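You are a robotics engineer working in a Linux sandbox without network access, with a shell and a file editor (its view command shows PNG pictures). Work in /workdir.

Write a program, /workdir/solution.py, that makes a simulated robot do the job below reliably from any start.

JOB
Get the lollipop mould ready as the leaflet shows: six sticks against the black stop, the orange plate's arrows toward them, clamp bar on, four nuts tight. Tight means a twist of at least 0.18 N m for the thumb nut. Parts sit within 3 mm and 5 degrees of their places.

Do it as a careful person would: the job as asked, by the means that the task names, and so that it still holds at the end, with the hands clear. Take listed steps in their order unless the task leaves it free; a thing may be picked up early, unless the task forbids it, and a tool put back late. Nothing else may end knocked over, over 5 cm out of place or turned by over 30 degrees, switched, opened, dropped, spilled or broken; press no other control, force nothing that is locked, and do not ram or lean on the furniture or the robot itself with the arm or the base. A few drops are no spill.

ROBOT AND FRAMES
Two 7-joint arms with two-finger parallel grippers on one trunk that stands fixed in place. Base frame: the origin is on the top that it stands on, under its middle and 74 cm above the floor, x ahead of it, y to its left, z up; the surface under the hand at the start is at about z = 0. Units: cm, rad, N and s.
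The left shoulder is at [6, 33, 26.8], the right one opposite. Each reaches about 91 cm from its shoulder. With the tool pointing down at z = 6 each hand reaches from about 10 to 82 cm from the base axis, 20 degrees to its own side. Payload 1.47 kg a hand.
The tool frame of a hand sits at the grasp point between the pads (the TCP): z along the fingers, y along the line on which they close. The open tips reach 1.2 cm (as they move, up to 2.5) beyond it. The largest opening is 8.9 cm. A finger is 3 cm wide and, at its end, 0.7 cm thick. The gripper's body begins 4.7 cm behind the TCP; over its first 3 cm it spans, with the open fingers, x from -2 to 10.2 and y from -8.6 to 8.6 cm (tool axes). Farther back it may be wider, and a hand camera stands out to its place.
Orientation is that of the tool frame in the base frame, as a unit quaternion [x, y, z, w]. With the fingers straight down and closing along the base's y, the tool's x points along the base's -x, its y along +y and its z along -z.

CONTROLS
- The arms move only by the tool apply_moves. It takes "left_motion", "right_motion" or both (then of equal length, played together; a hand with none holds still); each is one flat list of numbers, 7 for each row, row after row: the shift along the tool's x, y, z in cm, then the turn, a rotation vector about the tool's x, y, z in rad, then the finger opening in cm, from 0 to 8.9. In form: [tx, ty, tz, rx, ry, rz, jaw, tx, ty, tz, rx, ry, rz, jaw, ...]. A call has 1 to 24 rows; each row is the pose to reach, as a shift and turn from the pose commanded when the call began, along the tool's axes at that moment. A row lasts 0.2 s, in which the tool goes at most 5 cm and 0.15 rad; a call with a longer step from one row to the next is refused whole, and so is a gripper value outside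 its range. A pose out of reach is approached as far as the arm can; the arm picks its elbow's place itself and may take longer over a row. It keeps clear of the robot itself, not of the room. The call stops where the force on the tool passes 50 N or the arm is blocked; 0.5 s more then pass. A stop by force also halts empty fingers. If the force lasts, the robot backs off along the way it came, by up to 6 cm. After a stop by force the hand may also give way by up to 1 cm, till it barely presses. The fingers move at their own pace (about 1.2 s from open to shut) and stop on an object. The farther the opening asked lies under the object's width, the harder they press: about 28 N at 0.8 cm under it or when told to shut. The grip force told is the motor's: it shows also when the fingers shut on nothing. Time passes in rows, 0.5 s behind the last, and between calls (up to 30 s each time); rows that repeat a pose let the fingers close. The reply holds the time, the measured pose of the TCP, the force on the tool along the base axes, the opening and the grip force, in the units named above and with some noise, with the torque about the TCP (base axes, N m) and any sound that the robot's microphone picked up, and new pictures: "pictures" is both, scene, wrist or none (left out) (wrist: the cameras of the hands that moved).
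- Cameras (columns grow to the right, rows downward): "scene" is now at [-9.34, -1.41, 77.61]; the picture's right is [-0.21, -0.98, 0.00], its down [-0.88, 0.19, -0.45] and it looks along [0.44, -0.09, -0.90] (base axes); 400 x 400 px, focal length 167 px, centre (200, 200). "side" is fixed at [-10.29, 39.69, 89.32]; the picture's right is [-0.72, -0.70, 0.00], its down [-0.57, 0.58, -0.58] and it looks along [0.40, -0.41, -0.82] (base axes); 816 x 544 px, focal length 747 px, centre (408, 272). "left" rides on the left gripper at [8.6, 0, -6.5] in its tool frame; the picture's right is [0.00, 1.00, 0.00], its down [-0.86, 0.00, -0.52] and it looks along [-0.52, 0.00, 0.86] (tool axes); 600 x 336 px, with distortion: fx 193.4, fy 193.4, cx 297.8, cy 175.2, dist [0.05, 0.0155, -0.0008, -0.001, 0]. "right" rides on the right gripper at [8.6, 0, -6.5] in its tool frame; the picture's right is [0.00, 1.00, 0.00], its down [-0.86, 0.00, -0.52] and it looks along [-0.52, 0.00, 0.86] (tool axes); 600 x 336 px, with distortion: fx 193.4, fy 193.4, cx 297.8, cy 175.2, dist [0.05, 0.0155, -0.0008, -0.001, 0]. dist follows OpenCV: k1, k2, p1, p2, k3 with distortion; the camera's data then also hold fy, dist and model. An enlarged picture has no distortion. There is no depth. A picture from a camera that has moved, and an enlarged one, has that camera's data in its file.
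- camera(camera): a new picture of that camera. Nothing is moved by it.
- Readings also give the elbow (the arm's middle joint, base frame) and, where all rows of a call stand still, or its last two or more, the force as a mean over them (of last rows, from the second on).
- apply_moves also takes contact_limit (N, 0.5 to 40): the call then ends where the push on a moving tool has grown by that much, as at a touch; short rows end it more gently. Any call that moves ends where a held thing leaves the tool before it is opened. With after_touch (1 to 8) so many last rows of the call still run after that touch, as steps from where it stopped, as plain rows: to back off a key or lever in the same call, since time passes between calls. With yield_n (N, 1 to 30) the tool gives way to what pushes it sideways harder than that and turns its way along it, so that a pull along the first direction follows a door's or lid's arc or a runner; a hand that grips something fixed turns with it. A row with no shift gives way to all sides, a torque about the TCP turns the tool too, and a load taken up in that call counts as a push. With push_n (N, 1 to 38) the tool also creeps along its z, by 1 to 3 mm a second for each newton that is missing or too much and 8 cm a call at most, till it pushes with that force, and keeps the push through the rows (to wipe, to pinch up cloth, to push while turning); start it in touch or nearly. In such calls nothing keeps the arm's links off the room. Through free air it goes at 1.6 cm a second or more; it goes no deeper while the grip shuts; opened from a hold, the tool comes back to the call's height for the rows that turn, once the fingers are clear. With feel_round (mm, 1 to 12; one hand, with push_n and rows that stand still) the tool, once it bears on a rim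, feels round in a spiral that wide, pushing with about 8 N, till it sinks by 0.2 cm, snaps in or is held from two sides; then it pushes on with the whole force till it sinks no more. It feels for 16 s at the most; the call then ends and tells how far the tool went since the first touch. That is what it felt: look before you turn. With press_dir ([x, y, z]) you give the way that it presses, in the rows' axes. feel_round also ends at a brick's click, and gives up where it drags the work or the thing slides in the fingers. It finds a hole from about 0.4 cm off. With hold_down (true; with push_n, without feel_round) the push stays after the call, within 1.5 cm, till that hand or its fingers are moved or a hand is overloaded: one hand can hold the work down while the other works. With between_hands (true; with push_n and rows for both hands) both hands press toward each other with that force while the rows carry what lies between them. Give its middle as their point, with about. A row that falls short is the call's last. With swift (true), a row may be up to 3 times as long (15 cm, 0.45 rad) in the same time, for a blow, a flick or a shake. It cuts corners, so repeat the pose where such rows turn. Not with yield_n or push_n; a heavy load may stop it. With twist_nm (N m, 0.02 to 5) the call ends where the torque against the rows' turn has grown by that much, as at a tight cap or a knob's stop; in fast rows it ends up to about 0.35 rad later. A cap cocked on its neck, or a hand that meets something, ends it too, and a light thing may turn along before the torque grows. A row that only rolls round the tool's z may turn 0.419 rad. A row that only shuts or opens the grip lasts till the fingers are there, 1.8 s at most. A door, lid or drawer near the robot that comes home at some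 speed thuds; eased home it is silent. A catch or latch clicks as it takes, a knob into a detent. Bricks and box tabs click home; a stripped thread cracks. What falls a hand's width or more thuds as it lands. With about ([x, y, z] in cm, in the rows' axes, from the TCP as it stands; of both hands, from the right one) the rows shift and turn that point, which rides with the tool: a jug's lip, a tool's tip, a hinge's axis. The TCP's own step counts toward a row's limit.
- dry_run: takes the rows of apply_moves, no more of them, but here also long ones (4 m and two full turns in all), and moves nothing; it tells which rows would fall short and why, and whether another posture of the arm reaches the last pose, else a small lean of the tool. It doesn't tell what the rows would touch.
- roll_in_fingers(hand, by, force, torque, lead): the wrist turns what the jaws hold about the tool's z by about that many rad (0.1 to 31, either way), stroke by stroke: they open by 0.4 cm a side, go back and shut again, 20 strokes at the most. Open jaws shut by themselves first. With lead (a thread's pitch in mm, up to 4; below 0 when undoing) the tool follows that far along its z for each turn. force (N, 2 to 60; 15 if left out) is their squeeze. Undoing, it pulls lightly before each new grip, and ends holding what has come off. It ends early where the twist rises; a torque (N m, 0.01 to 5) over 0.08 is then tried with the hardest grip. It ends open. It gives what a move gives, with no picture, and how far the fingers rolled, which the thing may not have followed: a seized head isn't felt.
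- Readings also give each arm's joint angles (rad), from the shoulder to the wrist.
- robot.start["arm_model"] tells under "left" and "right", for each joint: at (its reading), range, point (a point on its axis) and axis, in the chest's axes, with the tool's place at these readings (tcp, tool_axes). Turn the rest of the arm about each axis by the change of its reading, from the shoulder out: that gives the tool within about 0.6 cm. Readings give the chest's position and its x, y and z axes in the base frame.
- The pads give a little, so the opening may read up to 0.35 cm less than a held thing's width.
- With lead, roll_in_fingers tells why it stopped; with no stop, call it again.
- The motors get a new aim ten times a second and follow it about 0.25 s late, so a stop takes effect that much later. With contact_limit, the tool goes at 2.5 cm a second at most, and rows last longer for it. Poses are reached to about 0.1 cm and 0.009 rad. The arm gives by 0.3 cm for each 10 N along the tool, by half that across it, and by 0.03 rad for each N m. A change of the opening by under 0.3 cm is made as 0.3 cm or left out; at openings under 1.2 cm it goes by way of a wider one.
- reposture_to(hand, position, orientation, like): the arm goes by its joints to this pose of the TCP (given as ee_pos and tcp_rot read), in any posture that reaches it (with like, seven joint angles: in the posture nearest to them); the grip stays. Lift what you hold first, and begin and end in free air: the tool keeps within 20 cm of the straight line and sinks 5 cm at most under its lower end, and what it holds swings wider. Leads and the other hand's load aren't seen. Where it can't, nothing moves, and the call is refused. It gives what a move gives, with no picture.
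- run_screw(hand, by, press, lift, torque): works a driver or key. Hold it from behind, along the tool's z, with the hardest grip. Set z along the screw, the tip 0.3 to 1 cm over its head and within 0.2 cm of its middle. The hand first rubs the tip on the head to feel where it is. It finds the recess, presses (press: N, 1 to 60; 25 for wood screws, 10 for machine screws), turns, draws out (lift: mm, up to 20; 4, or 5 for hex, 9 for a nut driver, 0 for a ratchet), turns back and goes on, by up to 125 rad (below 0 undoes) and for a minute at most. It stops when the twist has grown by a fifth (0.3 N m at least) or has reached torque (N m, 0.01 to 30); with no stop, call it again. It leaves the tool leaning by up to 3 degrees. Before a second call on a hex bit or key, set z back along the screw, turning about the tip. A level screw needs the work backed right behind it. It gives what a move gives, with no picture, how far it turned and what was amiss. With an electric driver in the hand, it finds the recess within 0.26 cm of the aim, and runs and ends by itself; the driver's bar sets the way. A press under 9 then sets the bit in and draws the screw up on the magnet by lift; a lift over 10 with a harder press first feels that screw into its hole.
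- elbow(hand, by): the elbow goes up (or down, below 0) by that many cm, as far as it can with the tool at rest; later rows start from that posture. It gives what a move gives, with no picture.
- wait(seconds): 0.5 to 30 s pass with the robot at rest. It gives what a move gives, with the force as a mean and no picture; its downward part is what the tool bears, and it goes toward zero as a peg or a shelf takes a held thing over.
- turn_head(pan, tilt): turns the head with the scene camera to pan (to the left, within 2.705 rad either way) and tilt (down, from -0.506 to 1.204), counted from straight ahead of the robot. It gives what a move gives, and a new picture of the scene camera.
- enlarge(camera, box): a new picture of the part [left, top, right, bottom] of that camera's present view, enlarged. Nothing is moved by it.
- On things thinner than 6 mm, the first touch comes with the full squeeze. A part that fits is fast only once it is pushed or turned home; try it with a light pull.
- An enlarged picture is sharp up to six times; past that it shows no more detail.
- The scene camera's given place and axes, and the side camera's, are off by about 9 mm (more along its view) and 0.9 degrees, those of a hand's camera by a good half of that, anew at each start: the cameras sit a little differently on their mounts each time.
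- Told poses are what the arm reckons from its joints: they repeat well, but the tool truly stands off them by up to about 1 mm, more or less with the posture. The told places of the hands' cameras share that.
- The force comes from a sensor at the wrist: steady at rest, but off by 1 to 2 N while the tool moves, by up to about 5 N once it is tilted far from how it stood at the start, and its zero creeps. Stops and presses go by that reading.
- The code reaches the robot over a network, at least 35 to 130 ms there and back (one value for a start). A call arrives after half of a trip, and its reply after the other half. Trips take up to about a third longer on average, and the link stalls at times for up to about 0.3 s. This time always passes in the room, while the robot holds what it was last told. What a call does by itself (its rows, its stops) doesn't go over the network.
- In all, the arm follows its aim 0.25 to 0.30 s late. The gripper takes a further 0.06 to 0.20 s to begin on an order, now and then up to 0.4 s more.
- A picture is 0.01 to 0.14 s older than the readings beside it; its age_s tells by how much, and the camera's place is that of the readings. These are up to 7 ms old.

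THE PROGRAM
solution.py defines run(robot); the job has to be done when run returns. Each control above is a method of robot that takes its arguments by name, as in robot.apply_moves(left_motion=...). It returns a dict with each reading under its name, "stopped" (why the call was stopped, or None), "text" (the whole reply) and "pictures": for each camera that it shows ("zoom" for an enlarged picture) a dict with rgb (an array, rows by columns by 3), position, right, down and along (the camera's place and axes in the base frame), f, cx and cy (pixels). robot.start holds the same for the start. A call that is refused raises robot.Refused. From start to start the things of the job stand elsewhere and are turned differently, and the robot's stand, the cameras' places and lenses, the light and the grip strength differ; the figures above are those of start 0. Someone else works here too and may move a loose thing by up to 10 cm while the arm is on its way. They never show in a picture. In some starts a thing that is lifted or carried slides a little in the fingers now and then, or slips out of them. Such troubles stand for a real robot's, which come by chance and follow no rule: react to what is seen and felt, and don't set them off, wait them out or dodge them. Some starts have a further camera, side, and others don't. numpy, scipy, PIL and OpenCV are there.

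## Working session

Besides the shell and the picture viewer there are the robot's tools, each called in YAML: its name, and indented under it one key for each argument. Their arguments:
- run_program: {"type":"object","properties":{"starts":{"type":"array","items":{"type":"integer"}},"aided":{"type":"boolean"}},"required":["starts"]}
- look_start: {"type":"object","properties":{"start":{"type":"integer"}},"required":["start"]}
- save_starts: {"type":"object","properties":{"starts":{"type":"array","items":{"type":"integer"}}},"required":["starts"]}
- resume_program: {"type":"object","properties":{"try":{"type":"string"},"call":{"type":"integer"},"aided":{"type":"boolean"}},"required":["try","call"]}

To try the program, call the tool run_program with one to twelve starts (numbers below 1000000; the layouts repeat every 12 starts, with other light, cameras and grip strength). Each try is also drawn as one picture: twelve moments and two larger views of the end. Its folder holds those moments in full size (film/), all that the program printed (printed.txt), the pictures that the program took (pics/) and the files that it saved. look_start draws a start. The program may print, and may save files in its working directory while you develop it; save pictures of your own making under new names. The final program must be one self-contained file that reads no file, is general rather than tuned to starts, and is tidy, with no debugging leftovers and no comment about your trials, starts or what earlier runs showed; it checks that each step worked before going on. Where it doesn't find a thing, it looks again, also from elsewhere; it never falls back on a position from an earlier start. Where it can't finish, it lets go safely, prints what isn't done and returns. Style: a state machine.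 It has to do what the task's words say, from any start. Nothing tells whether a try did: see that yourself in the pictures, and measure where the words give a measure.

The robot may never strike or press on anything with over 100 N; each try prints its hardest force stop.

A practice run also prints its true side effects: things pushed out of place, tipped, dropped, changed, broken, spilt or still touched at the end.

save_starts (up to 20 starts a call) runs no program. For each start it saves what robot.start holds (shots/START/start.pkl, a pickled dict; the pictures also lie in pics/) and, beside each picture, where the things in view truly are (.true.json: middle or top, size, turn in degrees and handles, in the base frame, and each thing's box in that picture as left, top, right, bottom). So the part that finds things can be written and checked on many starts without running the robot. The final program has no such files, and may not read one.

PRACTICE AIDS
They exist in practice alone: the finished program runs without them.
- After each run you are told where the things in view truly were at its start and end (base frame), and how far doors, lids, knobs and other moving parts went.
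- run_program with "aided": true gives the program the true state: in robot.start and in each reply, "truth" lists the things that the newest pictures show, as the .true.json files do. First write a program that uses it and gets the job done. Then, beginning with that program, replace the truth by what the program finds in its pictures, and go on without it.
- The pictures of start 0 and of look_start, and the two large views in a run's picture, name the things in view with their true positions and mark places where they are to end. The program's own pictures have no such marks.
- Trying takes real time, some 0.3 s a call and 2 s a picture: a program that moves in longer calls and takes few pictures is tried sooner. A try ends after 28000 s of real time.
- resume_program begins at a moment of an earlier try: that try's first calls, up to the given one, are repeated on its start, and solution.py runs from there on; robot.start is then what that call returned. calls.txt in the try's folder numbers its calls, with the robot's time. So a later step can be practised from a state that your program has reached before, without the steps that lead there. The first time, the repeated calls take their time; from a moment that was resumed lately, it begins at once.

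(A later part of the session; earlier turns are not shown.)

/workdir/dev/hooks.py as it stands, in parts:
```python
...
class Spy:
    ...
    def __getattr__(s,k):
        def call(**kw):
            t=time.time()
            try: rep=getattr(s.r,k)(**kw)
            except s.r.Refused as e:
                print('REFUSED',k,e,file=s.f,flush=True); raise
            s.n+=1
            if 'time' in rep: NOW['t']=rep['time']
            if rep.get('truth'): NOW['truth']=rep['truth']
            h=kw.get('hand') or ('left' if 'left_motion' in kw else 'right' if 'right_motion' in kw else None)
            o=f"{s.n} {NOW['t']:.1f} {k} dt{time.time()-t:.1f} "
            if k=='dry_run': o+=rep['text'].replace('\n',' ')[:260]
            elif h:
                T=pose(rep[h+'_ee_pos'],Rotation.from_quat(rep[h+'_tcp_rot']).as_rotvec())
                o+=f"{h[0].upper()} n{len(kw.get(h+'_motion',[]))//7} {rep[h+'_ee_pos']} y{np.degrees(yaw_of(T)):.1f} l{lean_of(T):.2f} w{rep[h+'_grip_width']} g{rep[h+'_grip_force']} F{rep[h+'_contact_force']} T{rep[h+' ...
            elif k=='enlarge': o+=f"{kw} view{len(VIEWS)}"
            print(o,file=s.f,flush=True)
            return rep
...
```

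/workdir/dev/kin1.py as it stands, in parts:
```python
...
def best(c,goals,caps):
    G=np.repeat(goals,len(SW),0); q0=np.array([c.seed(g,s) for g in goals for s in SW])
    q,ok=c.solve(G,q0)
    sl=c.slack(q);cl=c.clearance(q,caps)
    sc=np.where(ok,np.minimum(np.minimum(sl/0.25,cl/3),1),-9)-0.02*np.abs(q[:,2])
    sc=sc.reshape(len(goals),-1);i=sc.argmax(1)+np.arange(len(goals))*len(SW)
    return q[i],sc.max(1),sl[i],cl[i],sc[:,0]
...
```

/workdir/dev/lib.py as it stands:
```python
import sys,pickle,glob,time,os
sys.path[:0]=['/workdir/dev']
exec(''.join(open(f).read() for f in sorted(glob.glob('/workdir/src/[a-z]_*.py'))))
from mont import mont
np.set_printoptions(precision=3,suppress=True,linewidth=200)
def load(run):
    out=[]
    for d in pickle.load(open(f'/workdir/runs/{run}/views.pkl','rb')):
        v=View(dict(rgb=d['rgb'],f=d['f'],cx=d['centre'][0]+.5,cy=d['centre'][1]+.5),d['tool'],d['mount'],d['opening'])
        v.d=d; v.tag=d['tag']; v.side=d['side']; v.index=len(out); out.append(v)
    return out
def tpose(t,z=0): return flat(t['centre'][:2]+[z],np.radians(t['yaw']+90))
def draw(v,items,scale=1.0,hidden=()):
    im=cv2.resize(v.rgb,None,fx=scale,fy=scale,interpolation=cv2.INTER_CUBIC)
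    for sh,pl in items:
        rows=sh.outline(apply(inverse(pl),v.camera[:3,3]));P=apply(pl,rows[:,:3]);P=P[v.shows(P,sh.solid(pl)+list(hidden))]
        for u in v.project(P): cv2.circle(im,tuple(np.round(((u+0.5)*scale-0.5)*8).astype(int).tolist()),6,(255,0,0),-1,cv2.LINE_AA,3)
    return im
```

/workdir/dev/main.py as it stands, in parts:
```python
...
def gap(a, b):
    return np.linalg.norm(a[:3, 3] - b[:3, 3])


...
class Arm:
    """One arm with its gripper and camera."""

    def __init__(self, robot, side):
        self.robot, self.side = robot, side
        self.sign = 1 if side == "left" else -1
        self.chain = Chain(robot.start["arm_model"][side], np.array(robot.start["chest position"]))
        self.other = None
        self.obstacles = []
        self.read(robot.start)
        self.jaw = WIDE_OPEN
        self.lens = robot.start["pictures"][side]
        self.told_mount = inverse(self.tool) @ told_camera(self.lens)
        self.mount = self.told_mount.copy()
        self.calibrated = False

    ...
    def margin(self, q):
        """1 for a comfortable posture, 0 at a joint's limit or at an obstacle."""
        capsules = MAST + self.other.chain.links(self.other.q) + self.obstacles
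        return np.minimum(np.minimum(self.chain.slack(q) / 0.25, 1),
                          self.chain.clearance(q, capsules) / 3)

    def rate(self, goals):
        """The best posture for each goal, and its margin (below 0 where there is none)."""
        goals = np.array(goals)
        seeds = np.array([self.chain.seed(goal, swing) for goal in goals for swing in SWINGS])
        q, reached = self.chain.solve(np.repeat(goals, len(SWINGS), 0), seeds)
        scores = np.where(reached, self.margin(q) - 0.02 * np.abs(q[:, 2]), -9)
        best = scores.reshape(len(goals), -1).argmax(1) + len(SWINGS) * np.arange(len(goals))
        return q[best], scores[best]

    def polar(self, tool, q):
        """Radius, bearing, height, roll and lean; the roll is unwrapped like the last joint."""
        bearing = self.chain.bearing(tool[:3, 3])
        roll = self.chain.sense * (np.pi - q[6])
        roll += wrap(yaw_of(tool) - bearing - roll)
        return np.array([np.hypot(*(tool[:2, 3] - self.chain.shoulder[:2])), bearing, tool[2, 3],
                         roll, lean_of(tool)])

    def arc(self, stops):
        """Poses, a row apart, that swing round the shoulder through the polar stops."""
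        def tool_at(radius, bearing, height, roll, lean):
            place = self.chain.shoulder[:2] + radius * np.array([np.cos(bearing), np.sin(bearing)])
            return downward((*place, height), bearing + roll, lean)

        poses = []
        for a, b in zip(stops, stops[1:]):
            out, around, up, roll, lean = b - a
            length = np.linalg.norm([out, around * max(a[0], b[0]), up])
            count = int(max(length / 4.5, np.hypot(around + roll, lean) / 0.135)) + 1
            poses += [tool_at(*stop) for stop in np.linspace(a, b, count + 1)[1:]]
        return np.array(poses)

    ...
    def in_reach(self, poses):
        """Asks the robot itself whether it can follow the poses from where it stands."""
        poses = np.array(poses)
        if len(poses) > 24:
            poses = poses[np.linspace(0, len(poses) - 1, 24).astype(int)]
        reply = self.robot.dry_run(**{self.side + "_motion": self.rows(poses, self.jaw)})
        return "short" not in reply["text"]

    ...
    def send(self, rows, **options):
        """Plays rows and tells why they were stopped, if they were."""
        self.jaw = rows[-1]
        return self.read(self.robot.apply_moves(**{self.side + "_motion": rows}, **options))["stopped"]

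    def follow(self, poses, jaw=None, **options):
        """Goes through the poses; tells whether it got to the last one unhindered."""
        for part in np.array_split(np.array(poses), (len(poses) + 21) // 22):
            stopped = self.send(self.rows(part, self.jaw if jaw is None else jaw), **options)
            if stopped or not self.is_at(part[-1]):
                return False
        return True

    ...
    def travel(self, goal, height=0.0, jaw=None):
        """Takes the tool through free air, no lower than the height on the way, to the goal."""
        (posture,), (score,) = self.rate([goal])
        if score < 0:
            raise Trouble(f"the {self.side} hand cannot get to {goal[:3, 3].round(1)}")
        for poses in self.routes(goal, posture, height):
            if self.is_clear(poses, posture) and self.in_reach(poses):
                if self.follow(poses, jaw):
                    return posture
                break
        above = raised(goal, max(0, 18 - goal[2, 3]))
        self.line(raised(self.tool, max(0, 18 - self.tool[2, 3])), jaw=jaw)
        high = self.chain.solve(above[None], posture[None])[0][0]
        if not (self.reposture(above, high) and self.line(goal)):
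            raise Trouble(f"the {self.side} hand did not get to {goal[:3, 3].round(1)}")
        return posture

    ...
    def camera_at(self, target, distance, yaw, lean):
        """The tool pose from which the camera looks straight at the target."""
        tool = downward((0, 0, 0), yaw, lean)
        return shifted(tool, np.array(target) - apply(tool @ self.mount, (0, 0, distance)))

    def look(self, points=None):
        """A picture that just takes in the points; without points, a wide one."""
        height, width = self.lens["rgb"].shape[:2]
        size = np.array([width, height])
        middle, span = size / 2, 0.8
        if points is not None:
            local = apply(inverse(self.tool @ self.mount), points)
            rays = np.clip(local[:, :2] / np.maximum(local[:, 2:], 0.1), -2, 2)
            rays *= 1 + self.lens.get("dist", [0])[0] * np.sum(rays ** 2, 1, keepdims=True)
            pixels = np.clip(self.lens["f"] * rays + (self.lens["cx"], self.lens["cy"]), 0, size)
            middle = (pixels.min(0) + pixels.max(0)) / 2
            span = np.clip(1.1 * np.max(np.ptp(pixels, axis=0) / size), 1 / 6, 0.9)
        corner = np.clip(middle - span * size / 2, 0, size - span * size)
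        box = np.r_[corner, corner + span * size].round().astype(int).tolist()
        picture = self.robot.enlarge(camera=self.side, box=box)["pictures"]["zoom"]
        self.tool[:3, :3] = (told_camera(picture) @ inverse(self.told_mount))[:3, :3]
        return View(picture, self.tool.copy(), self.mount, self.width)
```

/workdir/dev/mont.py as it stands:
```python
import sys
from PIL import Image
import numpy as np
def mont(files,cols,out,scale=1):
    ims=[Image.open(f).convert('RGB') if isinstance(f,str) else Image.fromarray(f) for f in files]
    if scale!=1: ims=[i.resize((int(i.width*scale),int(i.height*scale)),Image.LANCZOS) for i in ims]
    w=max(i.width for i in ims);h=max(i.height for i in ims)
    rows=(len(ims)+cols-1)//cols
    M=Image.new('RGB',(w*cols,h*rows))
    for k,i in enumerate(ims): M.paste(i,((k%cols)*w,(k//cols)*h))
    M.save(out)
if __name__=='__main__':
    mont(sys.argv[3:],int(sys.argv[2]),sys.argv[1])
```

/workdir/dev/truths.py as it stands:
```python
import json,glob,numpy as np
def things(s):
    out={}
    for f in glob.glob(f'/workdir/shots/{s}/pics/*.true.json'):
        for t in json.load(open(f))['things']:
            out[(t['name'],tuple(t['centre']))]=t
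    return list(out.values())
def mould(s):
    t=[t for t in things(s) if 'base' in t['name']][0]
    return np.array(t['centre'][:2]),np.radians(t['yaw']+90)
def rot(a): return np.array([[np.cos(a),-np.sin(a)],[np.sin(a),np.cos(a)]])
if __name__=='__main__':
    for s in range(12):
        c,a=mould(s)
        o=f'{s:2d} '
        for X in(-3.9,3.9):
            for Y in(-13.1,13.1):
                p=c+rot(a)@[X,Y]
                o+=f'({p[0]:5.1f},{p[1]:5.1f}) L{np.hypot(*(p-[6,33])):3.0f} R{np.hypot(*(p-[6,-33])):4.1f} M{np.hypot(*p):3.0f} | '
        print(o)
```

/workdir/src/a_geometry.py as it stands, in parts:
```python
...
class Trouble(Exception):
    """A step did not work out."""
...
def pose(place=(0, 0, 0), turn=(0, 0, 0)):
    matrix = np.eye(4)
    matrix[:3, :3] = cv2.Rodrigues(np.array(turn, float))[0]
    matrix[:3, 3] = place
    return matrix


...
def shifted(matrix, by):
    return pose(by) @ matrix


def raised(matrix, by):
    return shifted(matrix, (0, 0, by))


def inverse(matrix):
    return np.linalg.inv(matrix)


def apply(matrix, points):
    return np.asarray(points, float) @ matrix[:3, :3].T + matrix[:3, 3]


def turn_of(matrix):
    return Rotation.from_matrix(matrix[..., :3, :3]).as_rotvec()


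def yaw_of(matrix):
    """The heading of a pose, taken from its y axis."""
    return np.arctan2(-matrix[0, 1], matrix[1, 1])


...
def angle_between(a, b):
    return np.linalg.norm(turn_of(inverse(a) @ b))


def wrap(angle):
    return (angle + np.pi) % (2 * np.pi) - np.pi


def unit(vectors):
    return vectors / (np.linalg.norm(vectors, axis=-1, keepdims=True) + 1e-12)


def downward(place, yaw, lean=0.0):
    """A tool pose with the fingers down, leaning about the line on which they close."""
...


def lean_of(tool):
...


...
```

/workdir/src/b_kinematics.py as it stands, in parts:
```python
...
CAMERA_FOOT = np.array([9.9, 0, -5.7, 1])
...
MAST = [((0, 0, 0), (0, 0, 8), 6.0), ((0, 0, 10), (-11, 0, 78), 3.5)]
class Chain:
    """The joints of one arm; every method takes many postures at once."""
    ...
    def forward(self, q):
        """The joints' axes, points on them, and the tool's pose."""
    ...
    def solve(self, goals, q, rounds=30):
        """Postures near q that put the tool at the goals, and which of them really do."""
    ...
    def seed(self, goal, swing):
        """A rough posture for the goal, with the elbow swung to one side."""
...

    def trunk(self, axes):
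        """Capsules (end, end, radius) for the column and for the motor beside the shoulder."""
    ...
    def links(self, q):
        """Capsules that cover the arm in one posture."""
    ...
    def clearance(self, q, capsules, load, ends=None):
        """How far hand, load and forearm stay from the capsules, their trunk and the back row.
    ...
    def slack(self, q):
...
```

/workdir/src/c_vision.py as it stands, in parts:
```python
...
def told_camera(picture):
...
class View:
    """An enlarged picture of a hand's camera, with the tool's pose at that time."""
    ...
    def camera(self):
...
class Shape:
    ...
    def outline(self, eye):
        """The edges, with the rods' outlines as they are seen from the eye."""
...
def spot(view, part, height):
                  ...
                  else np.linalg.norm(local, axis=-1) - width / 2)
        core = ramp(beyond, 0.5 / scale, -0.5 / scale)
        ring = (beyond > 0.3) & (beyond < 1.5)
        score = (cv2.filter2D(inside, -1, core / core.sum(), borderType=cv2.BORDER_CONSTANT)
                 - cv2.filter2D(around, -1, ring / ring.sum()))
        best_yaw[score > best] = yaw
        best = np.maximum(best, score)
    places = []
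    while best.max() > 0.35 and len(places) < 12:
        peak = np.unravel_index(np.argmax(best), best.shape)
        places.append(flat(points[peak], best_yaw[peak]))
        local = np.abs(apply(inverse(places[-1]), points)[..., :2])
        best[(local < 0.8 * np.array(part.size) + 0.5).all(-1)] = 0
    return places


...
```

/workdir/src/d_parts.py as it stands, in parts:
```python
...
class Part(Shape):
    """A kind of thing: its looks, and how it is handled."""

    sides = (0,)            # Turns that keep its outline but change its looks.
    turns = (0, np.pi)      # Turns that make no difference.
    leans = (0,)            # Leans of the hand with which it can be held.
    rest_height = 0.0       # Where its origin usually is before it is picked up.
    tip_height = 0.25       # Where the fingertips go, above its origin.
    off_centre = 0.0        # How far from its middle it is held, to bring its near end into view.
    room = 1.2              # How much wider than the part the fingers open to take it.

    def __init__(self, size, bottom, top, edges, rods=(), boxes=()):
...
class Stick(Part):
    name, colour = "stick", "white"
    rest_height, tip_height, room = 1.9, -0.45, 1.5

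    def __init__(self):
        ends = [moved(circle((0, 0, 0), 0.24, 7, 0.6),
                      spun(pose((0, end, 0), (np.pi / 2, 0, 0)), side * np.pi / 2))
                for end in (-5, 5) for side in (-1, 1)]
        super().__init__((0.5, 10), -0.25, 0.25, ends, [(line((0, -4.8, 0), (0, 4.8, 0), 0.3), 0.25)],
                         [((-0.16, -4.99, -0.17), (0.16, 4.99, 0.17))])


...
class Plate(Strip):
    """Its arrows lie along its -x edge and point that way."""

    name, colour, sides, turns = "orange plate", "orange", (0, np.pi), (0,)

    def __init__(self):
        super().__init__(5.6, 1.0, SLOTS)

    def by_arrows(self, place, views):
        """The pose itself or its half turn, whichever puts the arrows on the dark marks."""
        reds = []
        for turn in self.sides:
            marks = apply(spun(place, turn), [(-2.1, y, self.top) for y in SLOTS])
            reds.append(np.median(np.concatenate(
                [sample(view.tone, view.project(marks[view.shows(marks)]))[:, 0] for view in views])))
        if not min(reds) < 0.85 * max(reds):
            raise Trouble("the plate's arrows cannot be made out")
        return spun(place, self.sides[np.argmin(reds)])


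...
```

```bash
cd /workdir && python3 - <<'EOF'
s=open('src/c_vision.py').read()
s=s.replace("while best.max() > 0.35 and","while best.max() > part.least_score and")
open('src/c_vision.py','w').write(s)
s=open('src/d_parts.py').read()
s=s.replace('''    sides = (0,)    ''','''    least_score = 0.55      # How well a patch of colour has to match its outline.
    sides = (0,)    ''')
s=s.replace('''    name, colour = "stick", "white"''','''    name, colour, least_score = "stick", "white", 0.68''')
s=s.replace('''    name, colour, sides, turns = "orange plate", "orange", (0, np.pi), (0,)''','''    name, colour, least_score = "orange plate", "orange", 0.35
    sides, turns = (0, np.pi), (0,)''')
open('src/d_parts.py','w').write(s)
EOF
cat > src/e_arm.py <<'EOF'
# ----------------------------------------------------------------------------------------- arm

WIDE_OPEN = 8.9
CRUISE_HEIGHT = 12.0    # Of the TCP, for moves by the joints, which may sag on the way.
CARRY_HEIGHT = 8.6      # Of the TCP, for guided moves: a load just clears the studs.
SWINGS = (0, 0.9, -0.9, 1.7, -1.7)
PARKED = np.array([-2.3, 0.05, 1.4, 1.9, 0, 1.2, -0.5])     # The shoulder's motor faces outward.


class Arm:
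    """One arm with its gripper and camera."""

    def __init__(self, robot, side):
        self.robot, self.side = robot, side
        self.sign = 1 if side == "left" else -1
        self.chain = Chain(robot.start["arm_model"][side], np.array(robot.start["chest position"]))
        self.read(robot.start)
        self.jaw = WIDE_OPEN
        self.resting = self.chain.links(self.q)     # Where it is while the other arm works.
        self.other = None
        self.mould = None
        self.load = []
        self.lens = robot.start["pictures"][side]
        self.told_mount = inverse(self.tool) @ told_camera(self.lens)
        self.mount = self.told_mount.copy()
        self.calibrated = False

    def read(self, reply):
        turn = Rotation.from_quat(reply[self.side + "_tcp_rot"]).as_rotvec()
        self.tool = pose(reply[self.side + "_ee_pos"], turn)
        self.q = np.array(reply[self.side + "_joint angles"])
        self.width = reply[self.side + "_grip_width"]
        self.force = np.array(reply[self.side + "_contact_force"])
        self.torque = np.array(reply[self.side + "_wrist_torque"])
        return reply

    # Planning

    def margin(self, q, ends=None):
        """1 for a comfortable posture, 0 at a joint's limit or at an obstacle."""
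        foot = (self.chain.forward(q)[2] @ CAMERA_FOOT)[:, :3]
        floor = 2.2
        if self.mould is not None:
            over = np.all(np.abs(apply(inverse(self.mould), foot)[:, :2]) < (9, 17), 1)
            floor = np.where(over, 4.6, floor)
        room = self.chain.clearance(q, MAST + self.other.resting, self.load, ends)
        return np.min([self.chain.slack(q) / 0.25, room / 3, (foot[:, 2] - floor) / 1.5], 0).clip(max=1)

    def postures(self, goals):
        """Postures for each goal with each swing of the elbow, and their margins."""
        seeds = np.array([self.chain.seed(goal, swing) for goal in goals for swing in SWINGS])
        q, reached = self.chain.solve(np.repeat(goals, len(SWINGS), 0), seeds)
        scores = np.where(reached, self.margin(q) - 0.03 * np.abs(q[:, 2]), -9)
        return q.reshape(len(goals), -1, 7), scores.reshape(len(goals), -1)

    def rate(self, goals):
        """The best posture for each goal, and its margin (below 0 where there is none)."""
        q, scores = self.postures(goals)
        return q[np.arange(len(q)), scores.argmax(1)], scores.max(1)

    def first_good(self, goals):
        """The earliest goal that is comfortable to reach, or else the best one."""
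        scores = np.minimum(self.rate(goals)[1], 0.6)
        return goals[np.argmax(scores - 1e-3 * np.arange(len(goals)))]

    def polar(self, tool, q):
        """Radius, bearing, height, roll and lean; the roll is unwrapped like the last joint."""
        bearing = self.chain.bearing(tool[:3, 3])
        roll = self.chain.sense * (np.pi - q[6])
        roll += wrap(yaw_of(tool) - bearing - roll)
        return np.array([np.hypot(*(tool[:2, 3] - self.chain.shoulder[:2])), bearing, tool[2, 3],
                         roll, lean_of(tool)])

    def arc(self, stops):
        """Poses, a row apart, that swing round the shoulder through the polar stops."""
        def tool_at(radius, bearing, height, roll, lean):
            place = self.chain.shoulder[:2] + radius * np.array([np.cos(bearing), np.sin(bearing)])
            return downward((*place, height), bearing + roll, lean)

        poses = []
        for a, b in zip(stops, stops[1:]):
            out, around, up, roll, lean = b - a
            length = np.linalg.norm([out, around * max(a[0], b[0]), up])
            count = int(np.ceil(max(length / 4.5, np.hypot(around + roll, lean) / 0.135) - 0.02))
            poses += [tool_at(*stop) for stop in np.linspace(a, b, count + 1)[1:]]
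        return poses

    def is_clear(self, q, goal):
        """Whether a way through these postures is free, or no tighter than its own ends."""
        margins = self.margin(np.vstack([self.q, q]), [self.tool[:3, 3], goal[:3, 3]])
        return margins.min() > min(0.1, margins[0] - 0.1, margins[-1] - 0.1)

    def in_reach(self, poses):
        """Asks the robot itself whether it can follow the poses from where it stands."""
        poses = np.array(poses)
        if len(poses) > 24:
            poses = poses[np.linspace(0, len(poses) - 1, 24).astype(int)]
        reply = self.robot.dry_run(**{self.side + "_motion": self.rows(poses, self.jaw)})
        return "short" not in reply["text"]

    # Moving

    def rows(self, poses, jaw):
        steps = inverse(self.tool) @ np.array(poses)
        turns = turn_of(steps)
        for last, turn in zip(turns, turns[1:]):
            other_way = turn - 2 * np.pi * unit(turn)
            if np.linalg.norm(other_way - last) < np.linalg.norm(turn - last):
                turn[:] = other_way
        return np.c_[steps[:, :3, 3], turns, np.full(len(steps), jaw)].ravel().tolist()

    def send(self, rows, **options):
        """Plays rows and tells why they were stopped, if they were."""
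        self.jaw = rows[-1]
        return self.read(self.robot.apply_moves(**{self.side + "_motion": rows}, **options))["stopped"]

    def follow(self, poses, jaw=None, **options):
        """Goes through the poses; tells whether it got to the last one unhindered."""
        for part in np.array_split(np.array(poses), (len(poses) + 21) // 22):
            stopped = self.send(self.rows(part, self.jaw if jaw is None else jaw), **options)
            if stopped or not self.is_at(part[-1]):
                return False
        return True

    def is_at(self, goal):
        return gap(self.tool, goal) < 0.7 and angle_between(self.tool, goal) < 0.04

    def straight(self, goal, step=4.0):
        change = inverse(self.tool) @ goal
        turn = turn_of(change)
        count = int(max(gap(self.tool, goal) / step, np.linalg.norm(turn) / 0.135)) + 1
        return [self.tool @ pose(share * change[:3, 3], share * turn)
                for share in np.arange(1, count + 1) / count]

    def move(self, goal, jaw=None):
        """A straight move through free air."""
        if not self.follow(self.straight(goal), jaw):
            raise Trouble(f"the {self.side} hand was stopped on its way")

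    def feel(self, goal, force, step=0.15):
        """A slow straight move that ends at a touch; tells whether there was one."""
        return not self.follow(self.straight(goal, step), contact_limit=force)

    def rise(self, height, jaw=None):
        if self.tool[2, 3] < height - 0.5:
            self.move(raised(self.tool, height - self.tool[2, 3]), jaw)

    def fingers(self, jaw):
        if abs(jaw - self.jaw) > 0.01:
            self.send([0, 0, 0, 0, 0, 0, jaw])

    def glide(self, goal, posture, onward):
        """A guided move, low and level: direct, or by open ground where the hand turns freely."""
        start, end = self.polar(self.tool, self.q), self.polar(goal, posture)
        top = max(start[2], end[2], CARRY_HEIGHT)
        up, over = np.r_[start[:2], top, start[3:]], np.r_[end[:2], top, end[3:]]
        hub = [28, np.clip((start[1] + end[1]) / 2, -0.9, 0.9), top]
        if min(start[2], end[2]) > CARRY_HEIGHT - 0.5:
            up, over = start, end
        for stops in ([up, over], [up, np.r_[hub, start[3:]], np.r_[hub, end[3:]], over]):
            poses = self.arc([start, *stops, end])[:-1] + [goal]
            q, reached = self.chain.solve(np.array(poses),
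                                          np.linspace(self.q, posture, len(poses) + 1)[1:])
            if reached.all() and self.is_clear(q, goal) and self.in_reach(poses + onward):
                if not self.follow(poses):
                    raise Trouble(f"the {self.side} hand was stopped on its way")
                return True
        return False

    def swing(self, goal, posture):
        """A move by the joints, which also settles where the elbow goes."""
        self.rise(CRUISE_HEIGHT)
        above = raised(goal, max(0, CRUISE_HEIGHT - goal[2, 3]))
        end = self.chain.solve(above[None], posture[None])[0][0]
        middle = (self.q + end) / 2
        hub = np.array([middle[0] + middle[2], -0.35, 0, 2.35, 0, 1.15, middle[6]])
        for stops in ([end], [hub, end], [np.r_[hub[:6], self.q[6]], np.r_[hub[:6], end[6]], end]):
            way = np.vstack([np.linspace(a, b, 16) for a, b in zip([self.q] + stops, stops)])
            if (self.is_clear(way, above) and self.chain.forward(way)[2][:, 2, 3].min() > CARRY_HEIGHT
                    and all(self.reposture(stop) for stop in stops[:-1]) and self.reposture(end, above)):
                if not self.is_at(goal):
                    self.move(goal)
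                return True
        return False

    def reposture(self, posture, goal=None):
        goal = self.chain.forward(posture[None])[2][0] if goal is None else goal
        try:
            reply = self.read(self.robot.reposture_to(
                hand=self.side, position=goal[:3, 3].tolist(), like=posture.tolist(),
                orientation=Rotation.from_matrix(goal[:3, :3]).as_quat().tolist()))
        except self.robot.Refused:
            return False
        if reply["stopped"] or not self.is_at(goal):
            raise Trouble(f"the {self.side} hand was stopped on its way")
        return True

    def travel(self, goal, onward=(), posture=None):
        """Takes the tool to the goal, in a posture from which it can go on through the onward poses."""
        onward = list(onward)
        if posture is None:
            q, scores = self.postures([goal] + onward)
            if scores.min(0).max() < 0:
                raise Trouble(f"the {self.side} hand cannot get to {goal[:3, 3].round(1)}")
            posture = q[0, scores.min(0).argmax()]
        near = gap(self.tool, goal) < 15 and np.abs(posture - self.q)[:6].max() < 0.8
        guided = bool(self.load) or near
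        if not (guided and self.glide(goal, posture, onward) or self.swing(goal, posture)
                or not guided and self.glide(goal, posture, onward)):
            raise Trouble(f"the {self.side} hand finds no way to {goal[:3, 3].round(1)}")

    def park(self):
        if np.abs(self.q - PARKED).max() > 0.5:
            goal = self.chain.forward(PARKED[None])[2][0]
            if not self.swing(goal, PARKED):
                self.travel(downward(goal[:3, 3], self.chain.bearing(goal[:3, 3])))
                self.swing(goal, PARKED)
        self.resting = self.chain.links(self.q)

    # Looking

    def camera_at(self, target, distance, yaw, lean):
        """The tool pose from which the camera looks straight at the target."""
        tool = downward((0, 0, 0), yaw, lean)
        return shifted(tool, np.array(target) - apply(tool @ self.mount, (0, 0, distance)))

    def look(self, points=None):
        """A picture that just takes in the points; without points, a wide one."""
        height, width = self.lens["rgb"].shape[:2]
        size = np.array([width, height])
        middle, span = size / 2, 0.85
        if points is not None:
            local = apply(inverse(self.tool @ self.mount), points)
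            rays = np.clip(local[:, :2] / np.maximum(local[:, 2:], 0.1), -2, 2)
            rays *= 1 + self.lens.get("dist", [0])[0] * np.sum(rays ** 2, 1, keepdims=True)
            pixels = np.clip(self.lens["f"] * rays + (self.lens["cx"], self.lens["cy"]), 0, size)
            middle = (pixels.min(0) + pixels.max(0)) / 2
            span = np.clip(1.1 * np.max(np.ptp(pixels, axis=0) / size), 1 / 6, 1)
        corner = np.clip(middle - span * size / 2, 0, size - span * size)
        box = np.r_[corner, corner + span * size].round().astype(int).tolist()
        picture = self.robot.enlarge(camera=self.side, box=box)["pictures"]["zoom"]
        self.tool[:3, :3] = (told_camera(picture) @ inverse(self.told_mount))[:3, :3]
        return View(picture, self.tool.copy(), self.mount, self.width)

EOF
cat > dev/kin2.py <<'EOF'
from lib import *
from truths import things
class Rb:
    def __init__(s,n): s.start=pickle.load(open(f'/workdir/shots/{n}/start.pkl','rb'))
def arms(n):
    r=Rb(n); L,R=Arm(r,'left'),Arm(r,'right'); L.other=R; R.other=L
    return L,R
if __name__=='__main__':
  L,R=arms(0)
  print(L.chain.low,L.chain.high)
  for A in(L,R):
    ax,pt,T=A.chain.forward(PARKED[None]); print(T[0,:3,3],np.degrees(yaw_of(T[0])),lean_of(T[0]),'bulge',A.chain.trunk(ax[0])[1][1],'elbow',pt[0,3], A.margin(PARKED[None]))
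    ax,pt,T=A.chain.forward(np.array([[0,-.3,0,2.3,0,1,0.]])); print('bulge at j1=0',A.chain.trunk(ax[0])[1][1])
  for n in range(24):
    try: L,R=arms(n)
    except Exception as e: continue
    o=f'{n} '
    for A in(L,R):
        way=np.linspace(A.q,PARKED,16); g=A.chain.forward(PARKED[None])[2][0]
        m=A.margin(way,[A.tool[:3,3],g[:3,3]]); o+=f'{A.tool[:3,3].round()} m0 {m[0]:.2f} min {m.min():.2f} zmin {A.chain.forward(way)[2][:,2,3].min():.0f} xmax {A.chain.forward(way)[2][:,0,3].max():.0f} | '
        A.resting=A.chain.links(PARKED)
    print(o)
EOF
cd dev; python3 kin2.py
```

```text
[-3.054 -2.025 -3.054 -0.052 -3.054 -1.658 -3.054] [3.054 2.059 3.054 3.159 3.054 3.107 3.054]
[36.276 71.244 27.599] -157.07485066610226 0.052585858642786344 bulge [[11.956 38.34  26.8  ]] elbow [ 8.284 38.209 56.021] [1.]
bulge at j1=0 [[ 5.99 25.01 26.8 ]]
[ 36.279 -71.251  27.604] 157.0641839135634 0.052650205638544764 bulge [[ 11.956 -38.32   26.8  ]] elbow [  8.275 -38.191  56.026] [1.]
bulge at j1=0 [[  5.99 -24.99  26.8 ]]
0 [39. 24. 34.] m0 1.00 min 1.00 zmin 27 xmax 45 | [45. -9. 25.] m0 1.00 min -1.01 zmin 25 xmax 53 | 
1 [40. 40. 27.] m0 0.99 min 0.99 zmin 24 xmax 42 | [54. -6. 26.] m0 1.00 min 0.61 zmin 26 xmax 59 | 
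2 [34. 37. 34.] m0 1.00 min 1.00 zmin 26 xmax 39 | [46.  2. 35.] m0 1.00 min -2.30 zmin 28 xmax 58 | 
3 [42. 37. 32.] m0 1.00 min 1.00 zmin 26 xmax 44 | [46. -8. 27.] m0 1.00 min -1.15 zmin 26 xmax 54 | 
4 [41. 21. 30.] m0 1.00 min 1.00 zmin 26 xmax 47 | [ 37. -13.  35.] m0 1.00 min -0.04 zmin 27 xmax 48 | 
5 [32. 45. 26.] m0 1.00 min 1.00 zmin 24 xmax 37 | [46.  8. 25.] m0 1.00 min -3.59 zmin 24 xmax 59 | 
6 [39. 33. 33.] m0 1.00 min 1.00 zmin 27 xmax 42 | [39. -4. 32.] m0 1.00 min -1.29 zmin 27 xmax 52 | 
7 [41. 42. 29.] m0 1.00 min 1.00 zmin 25 xmax 42 | [46. -3. 29.] m0 1.00 min -1.75 zmin 28 xmax 56 | 
8 [40. 50. 29.] m0 1.00 min 1.00 zmin 26 xmax 40 | [39.  4. 31.] m0 1.00 min -2.12 zmin 28 xmax 55 | 
9 [35. 30. 35.] m0 1.00 min 1.00 zmin 27 xmax 43 | [ 38. -10.  34.] m0 1.00 min -0.48 zmin 27 xmax 50 | 
10 [35. 48. 35.] m0 1.00 min 1.00 zmin 26 xmax 37 | [50.  1. 26.] m0 1.00 min -2.10 zmin 26 xmax 59 | 
11 [46. 26. 25.] m0 1.00 min 1.00 zmin 25 xmax 48 | [ 44. -15.  30.] m0 1.00 min 1.00 zmin 27 xmax 50 | 
```

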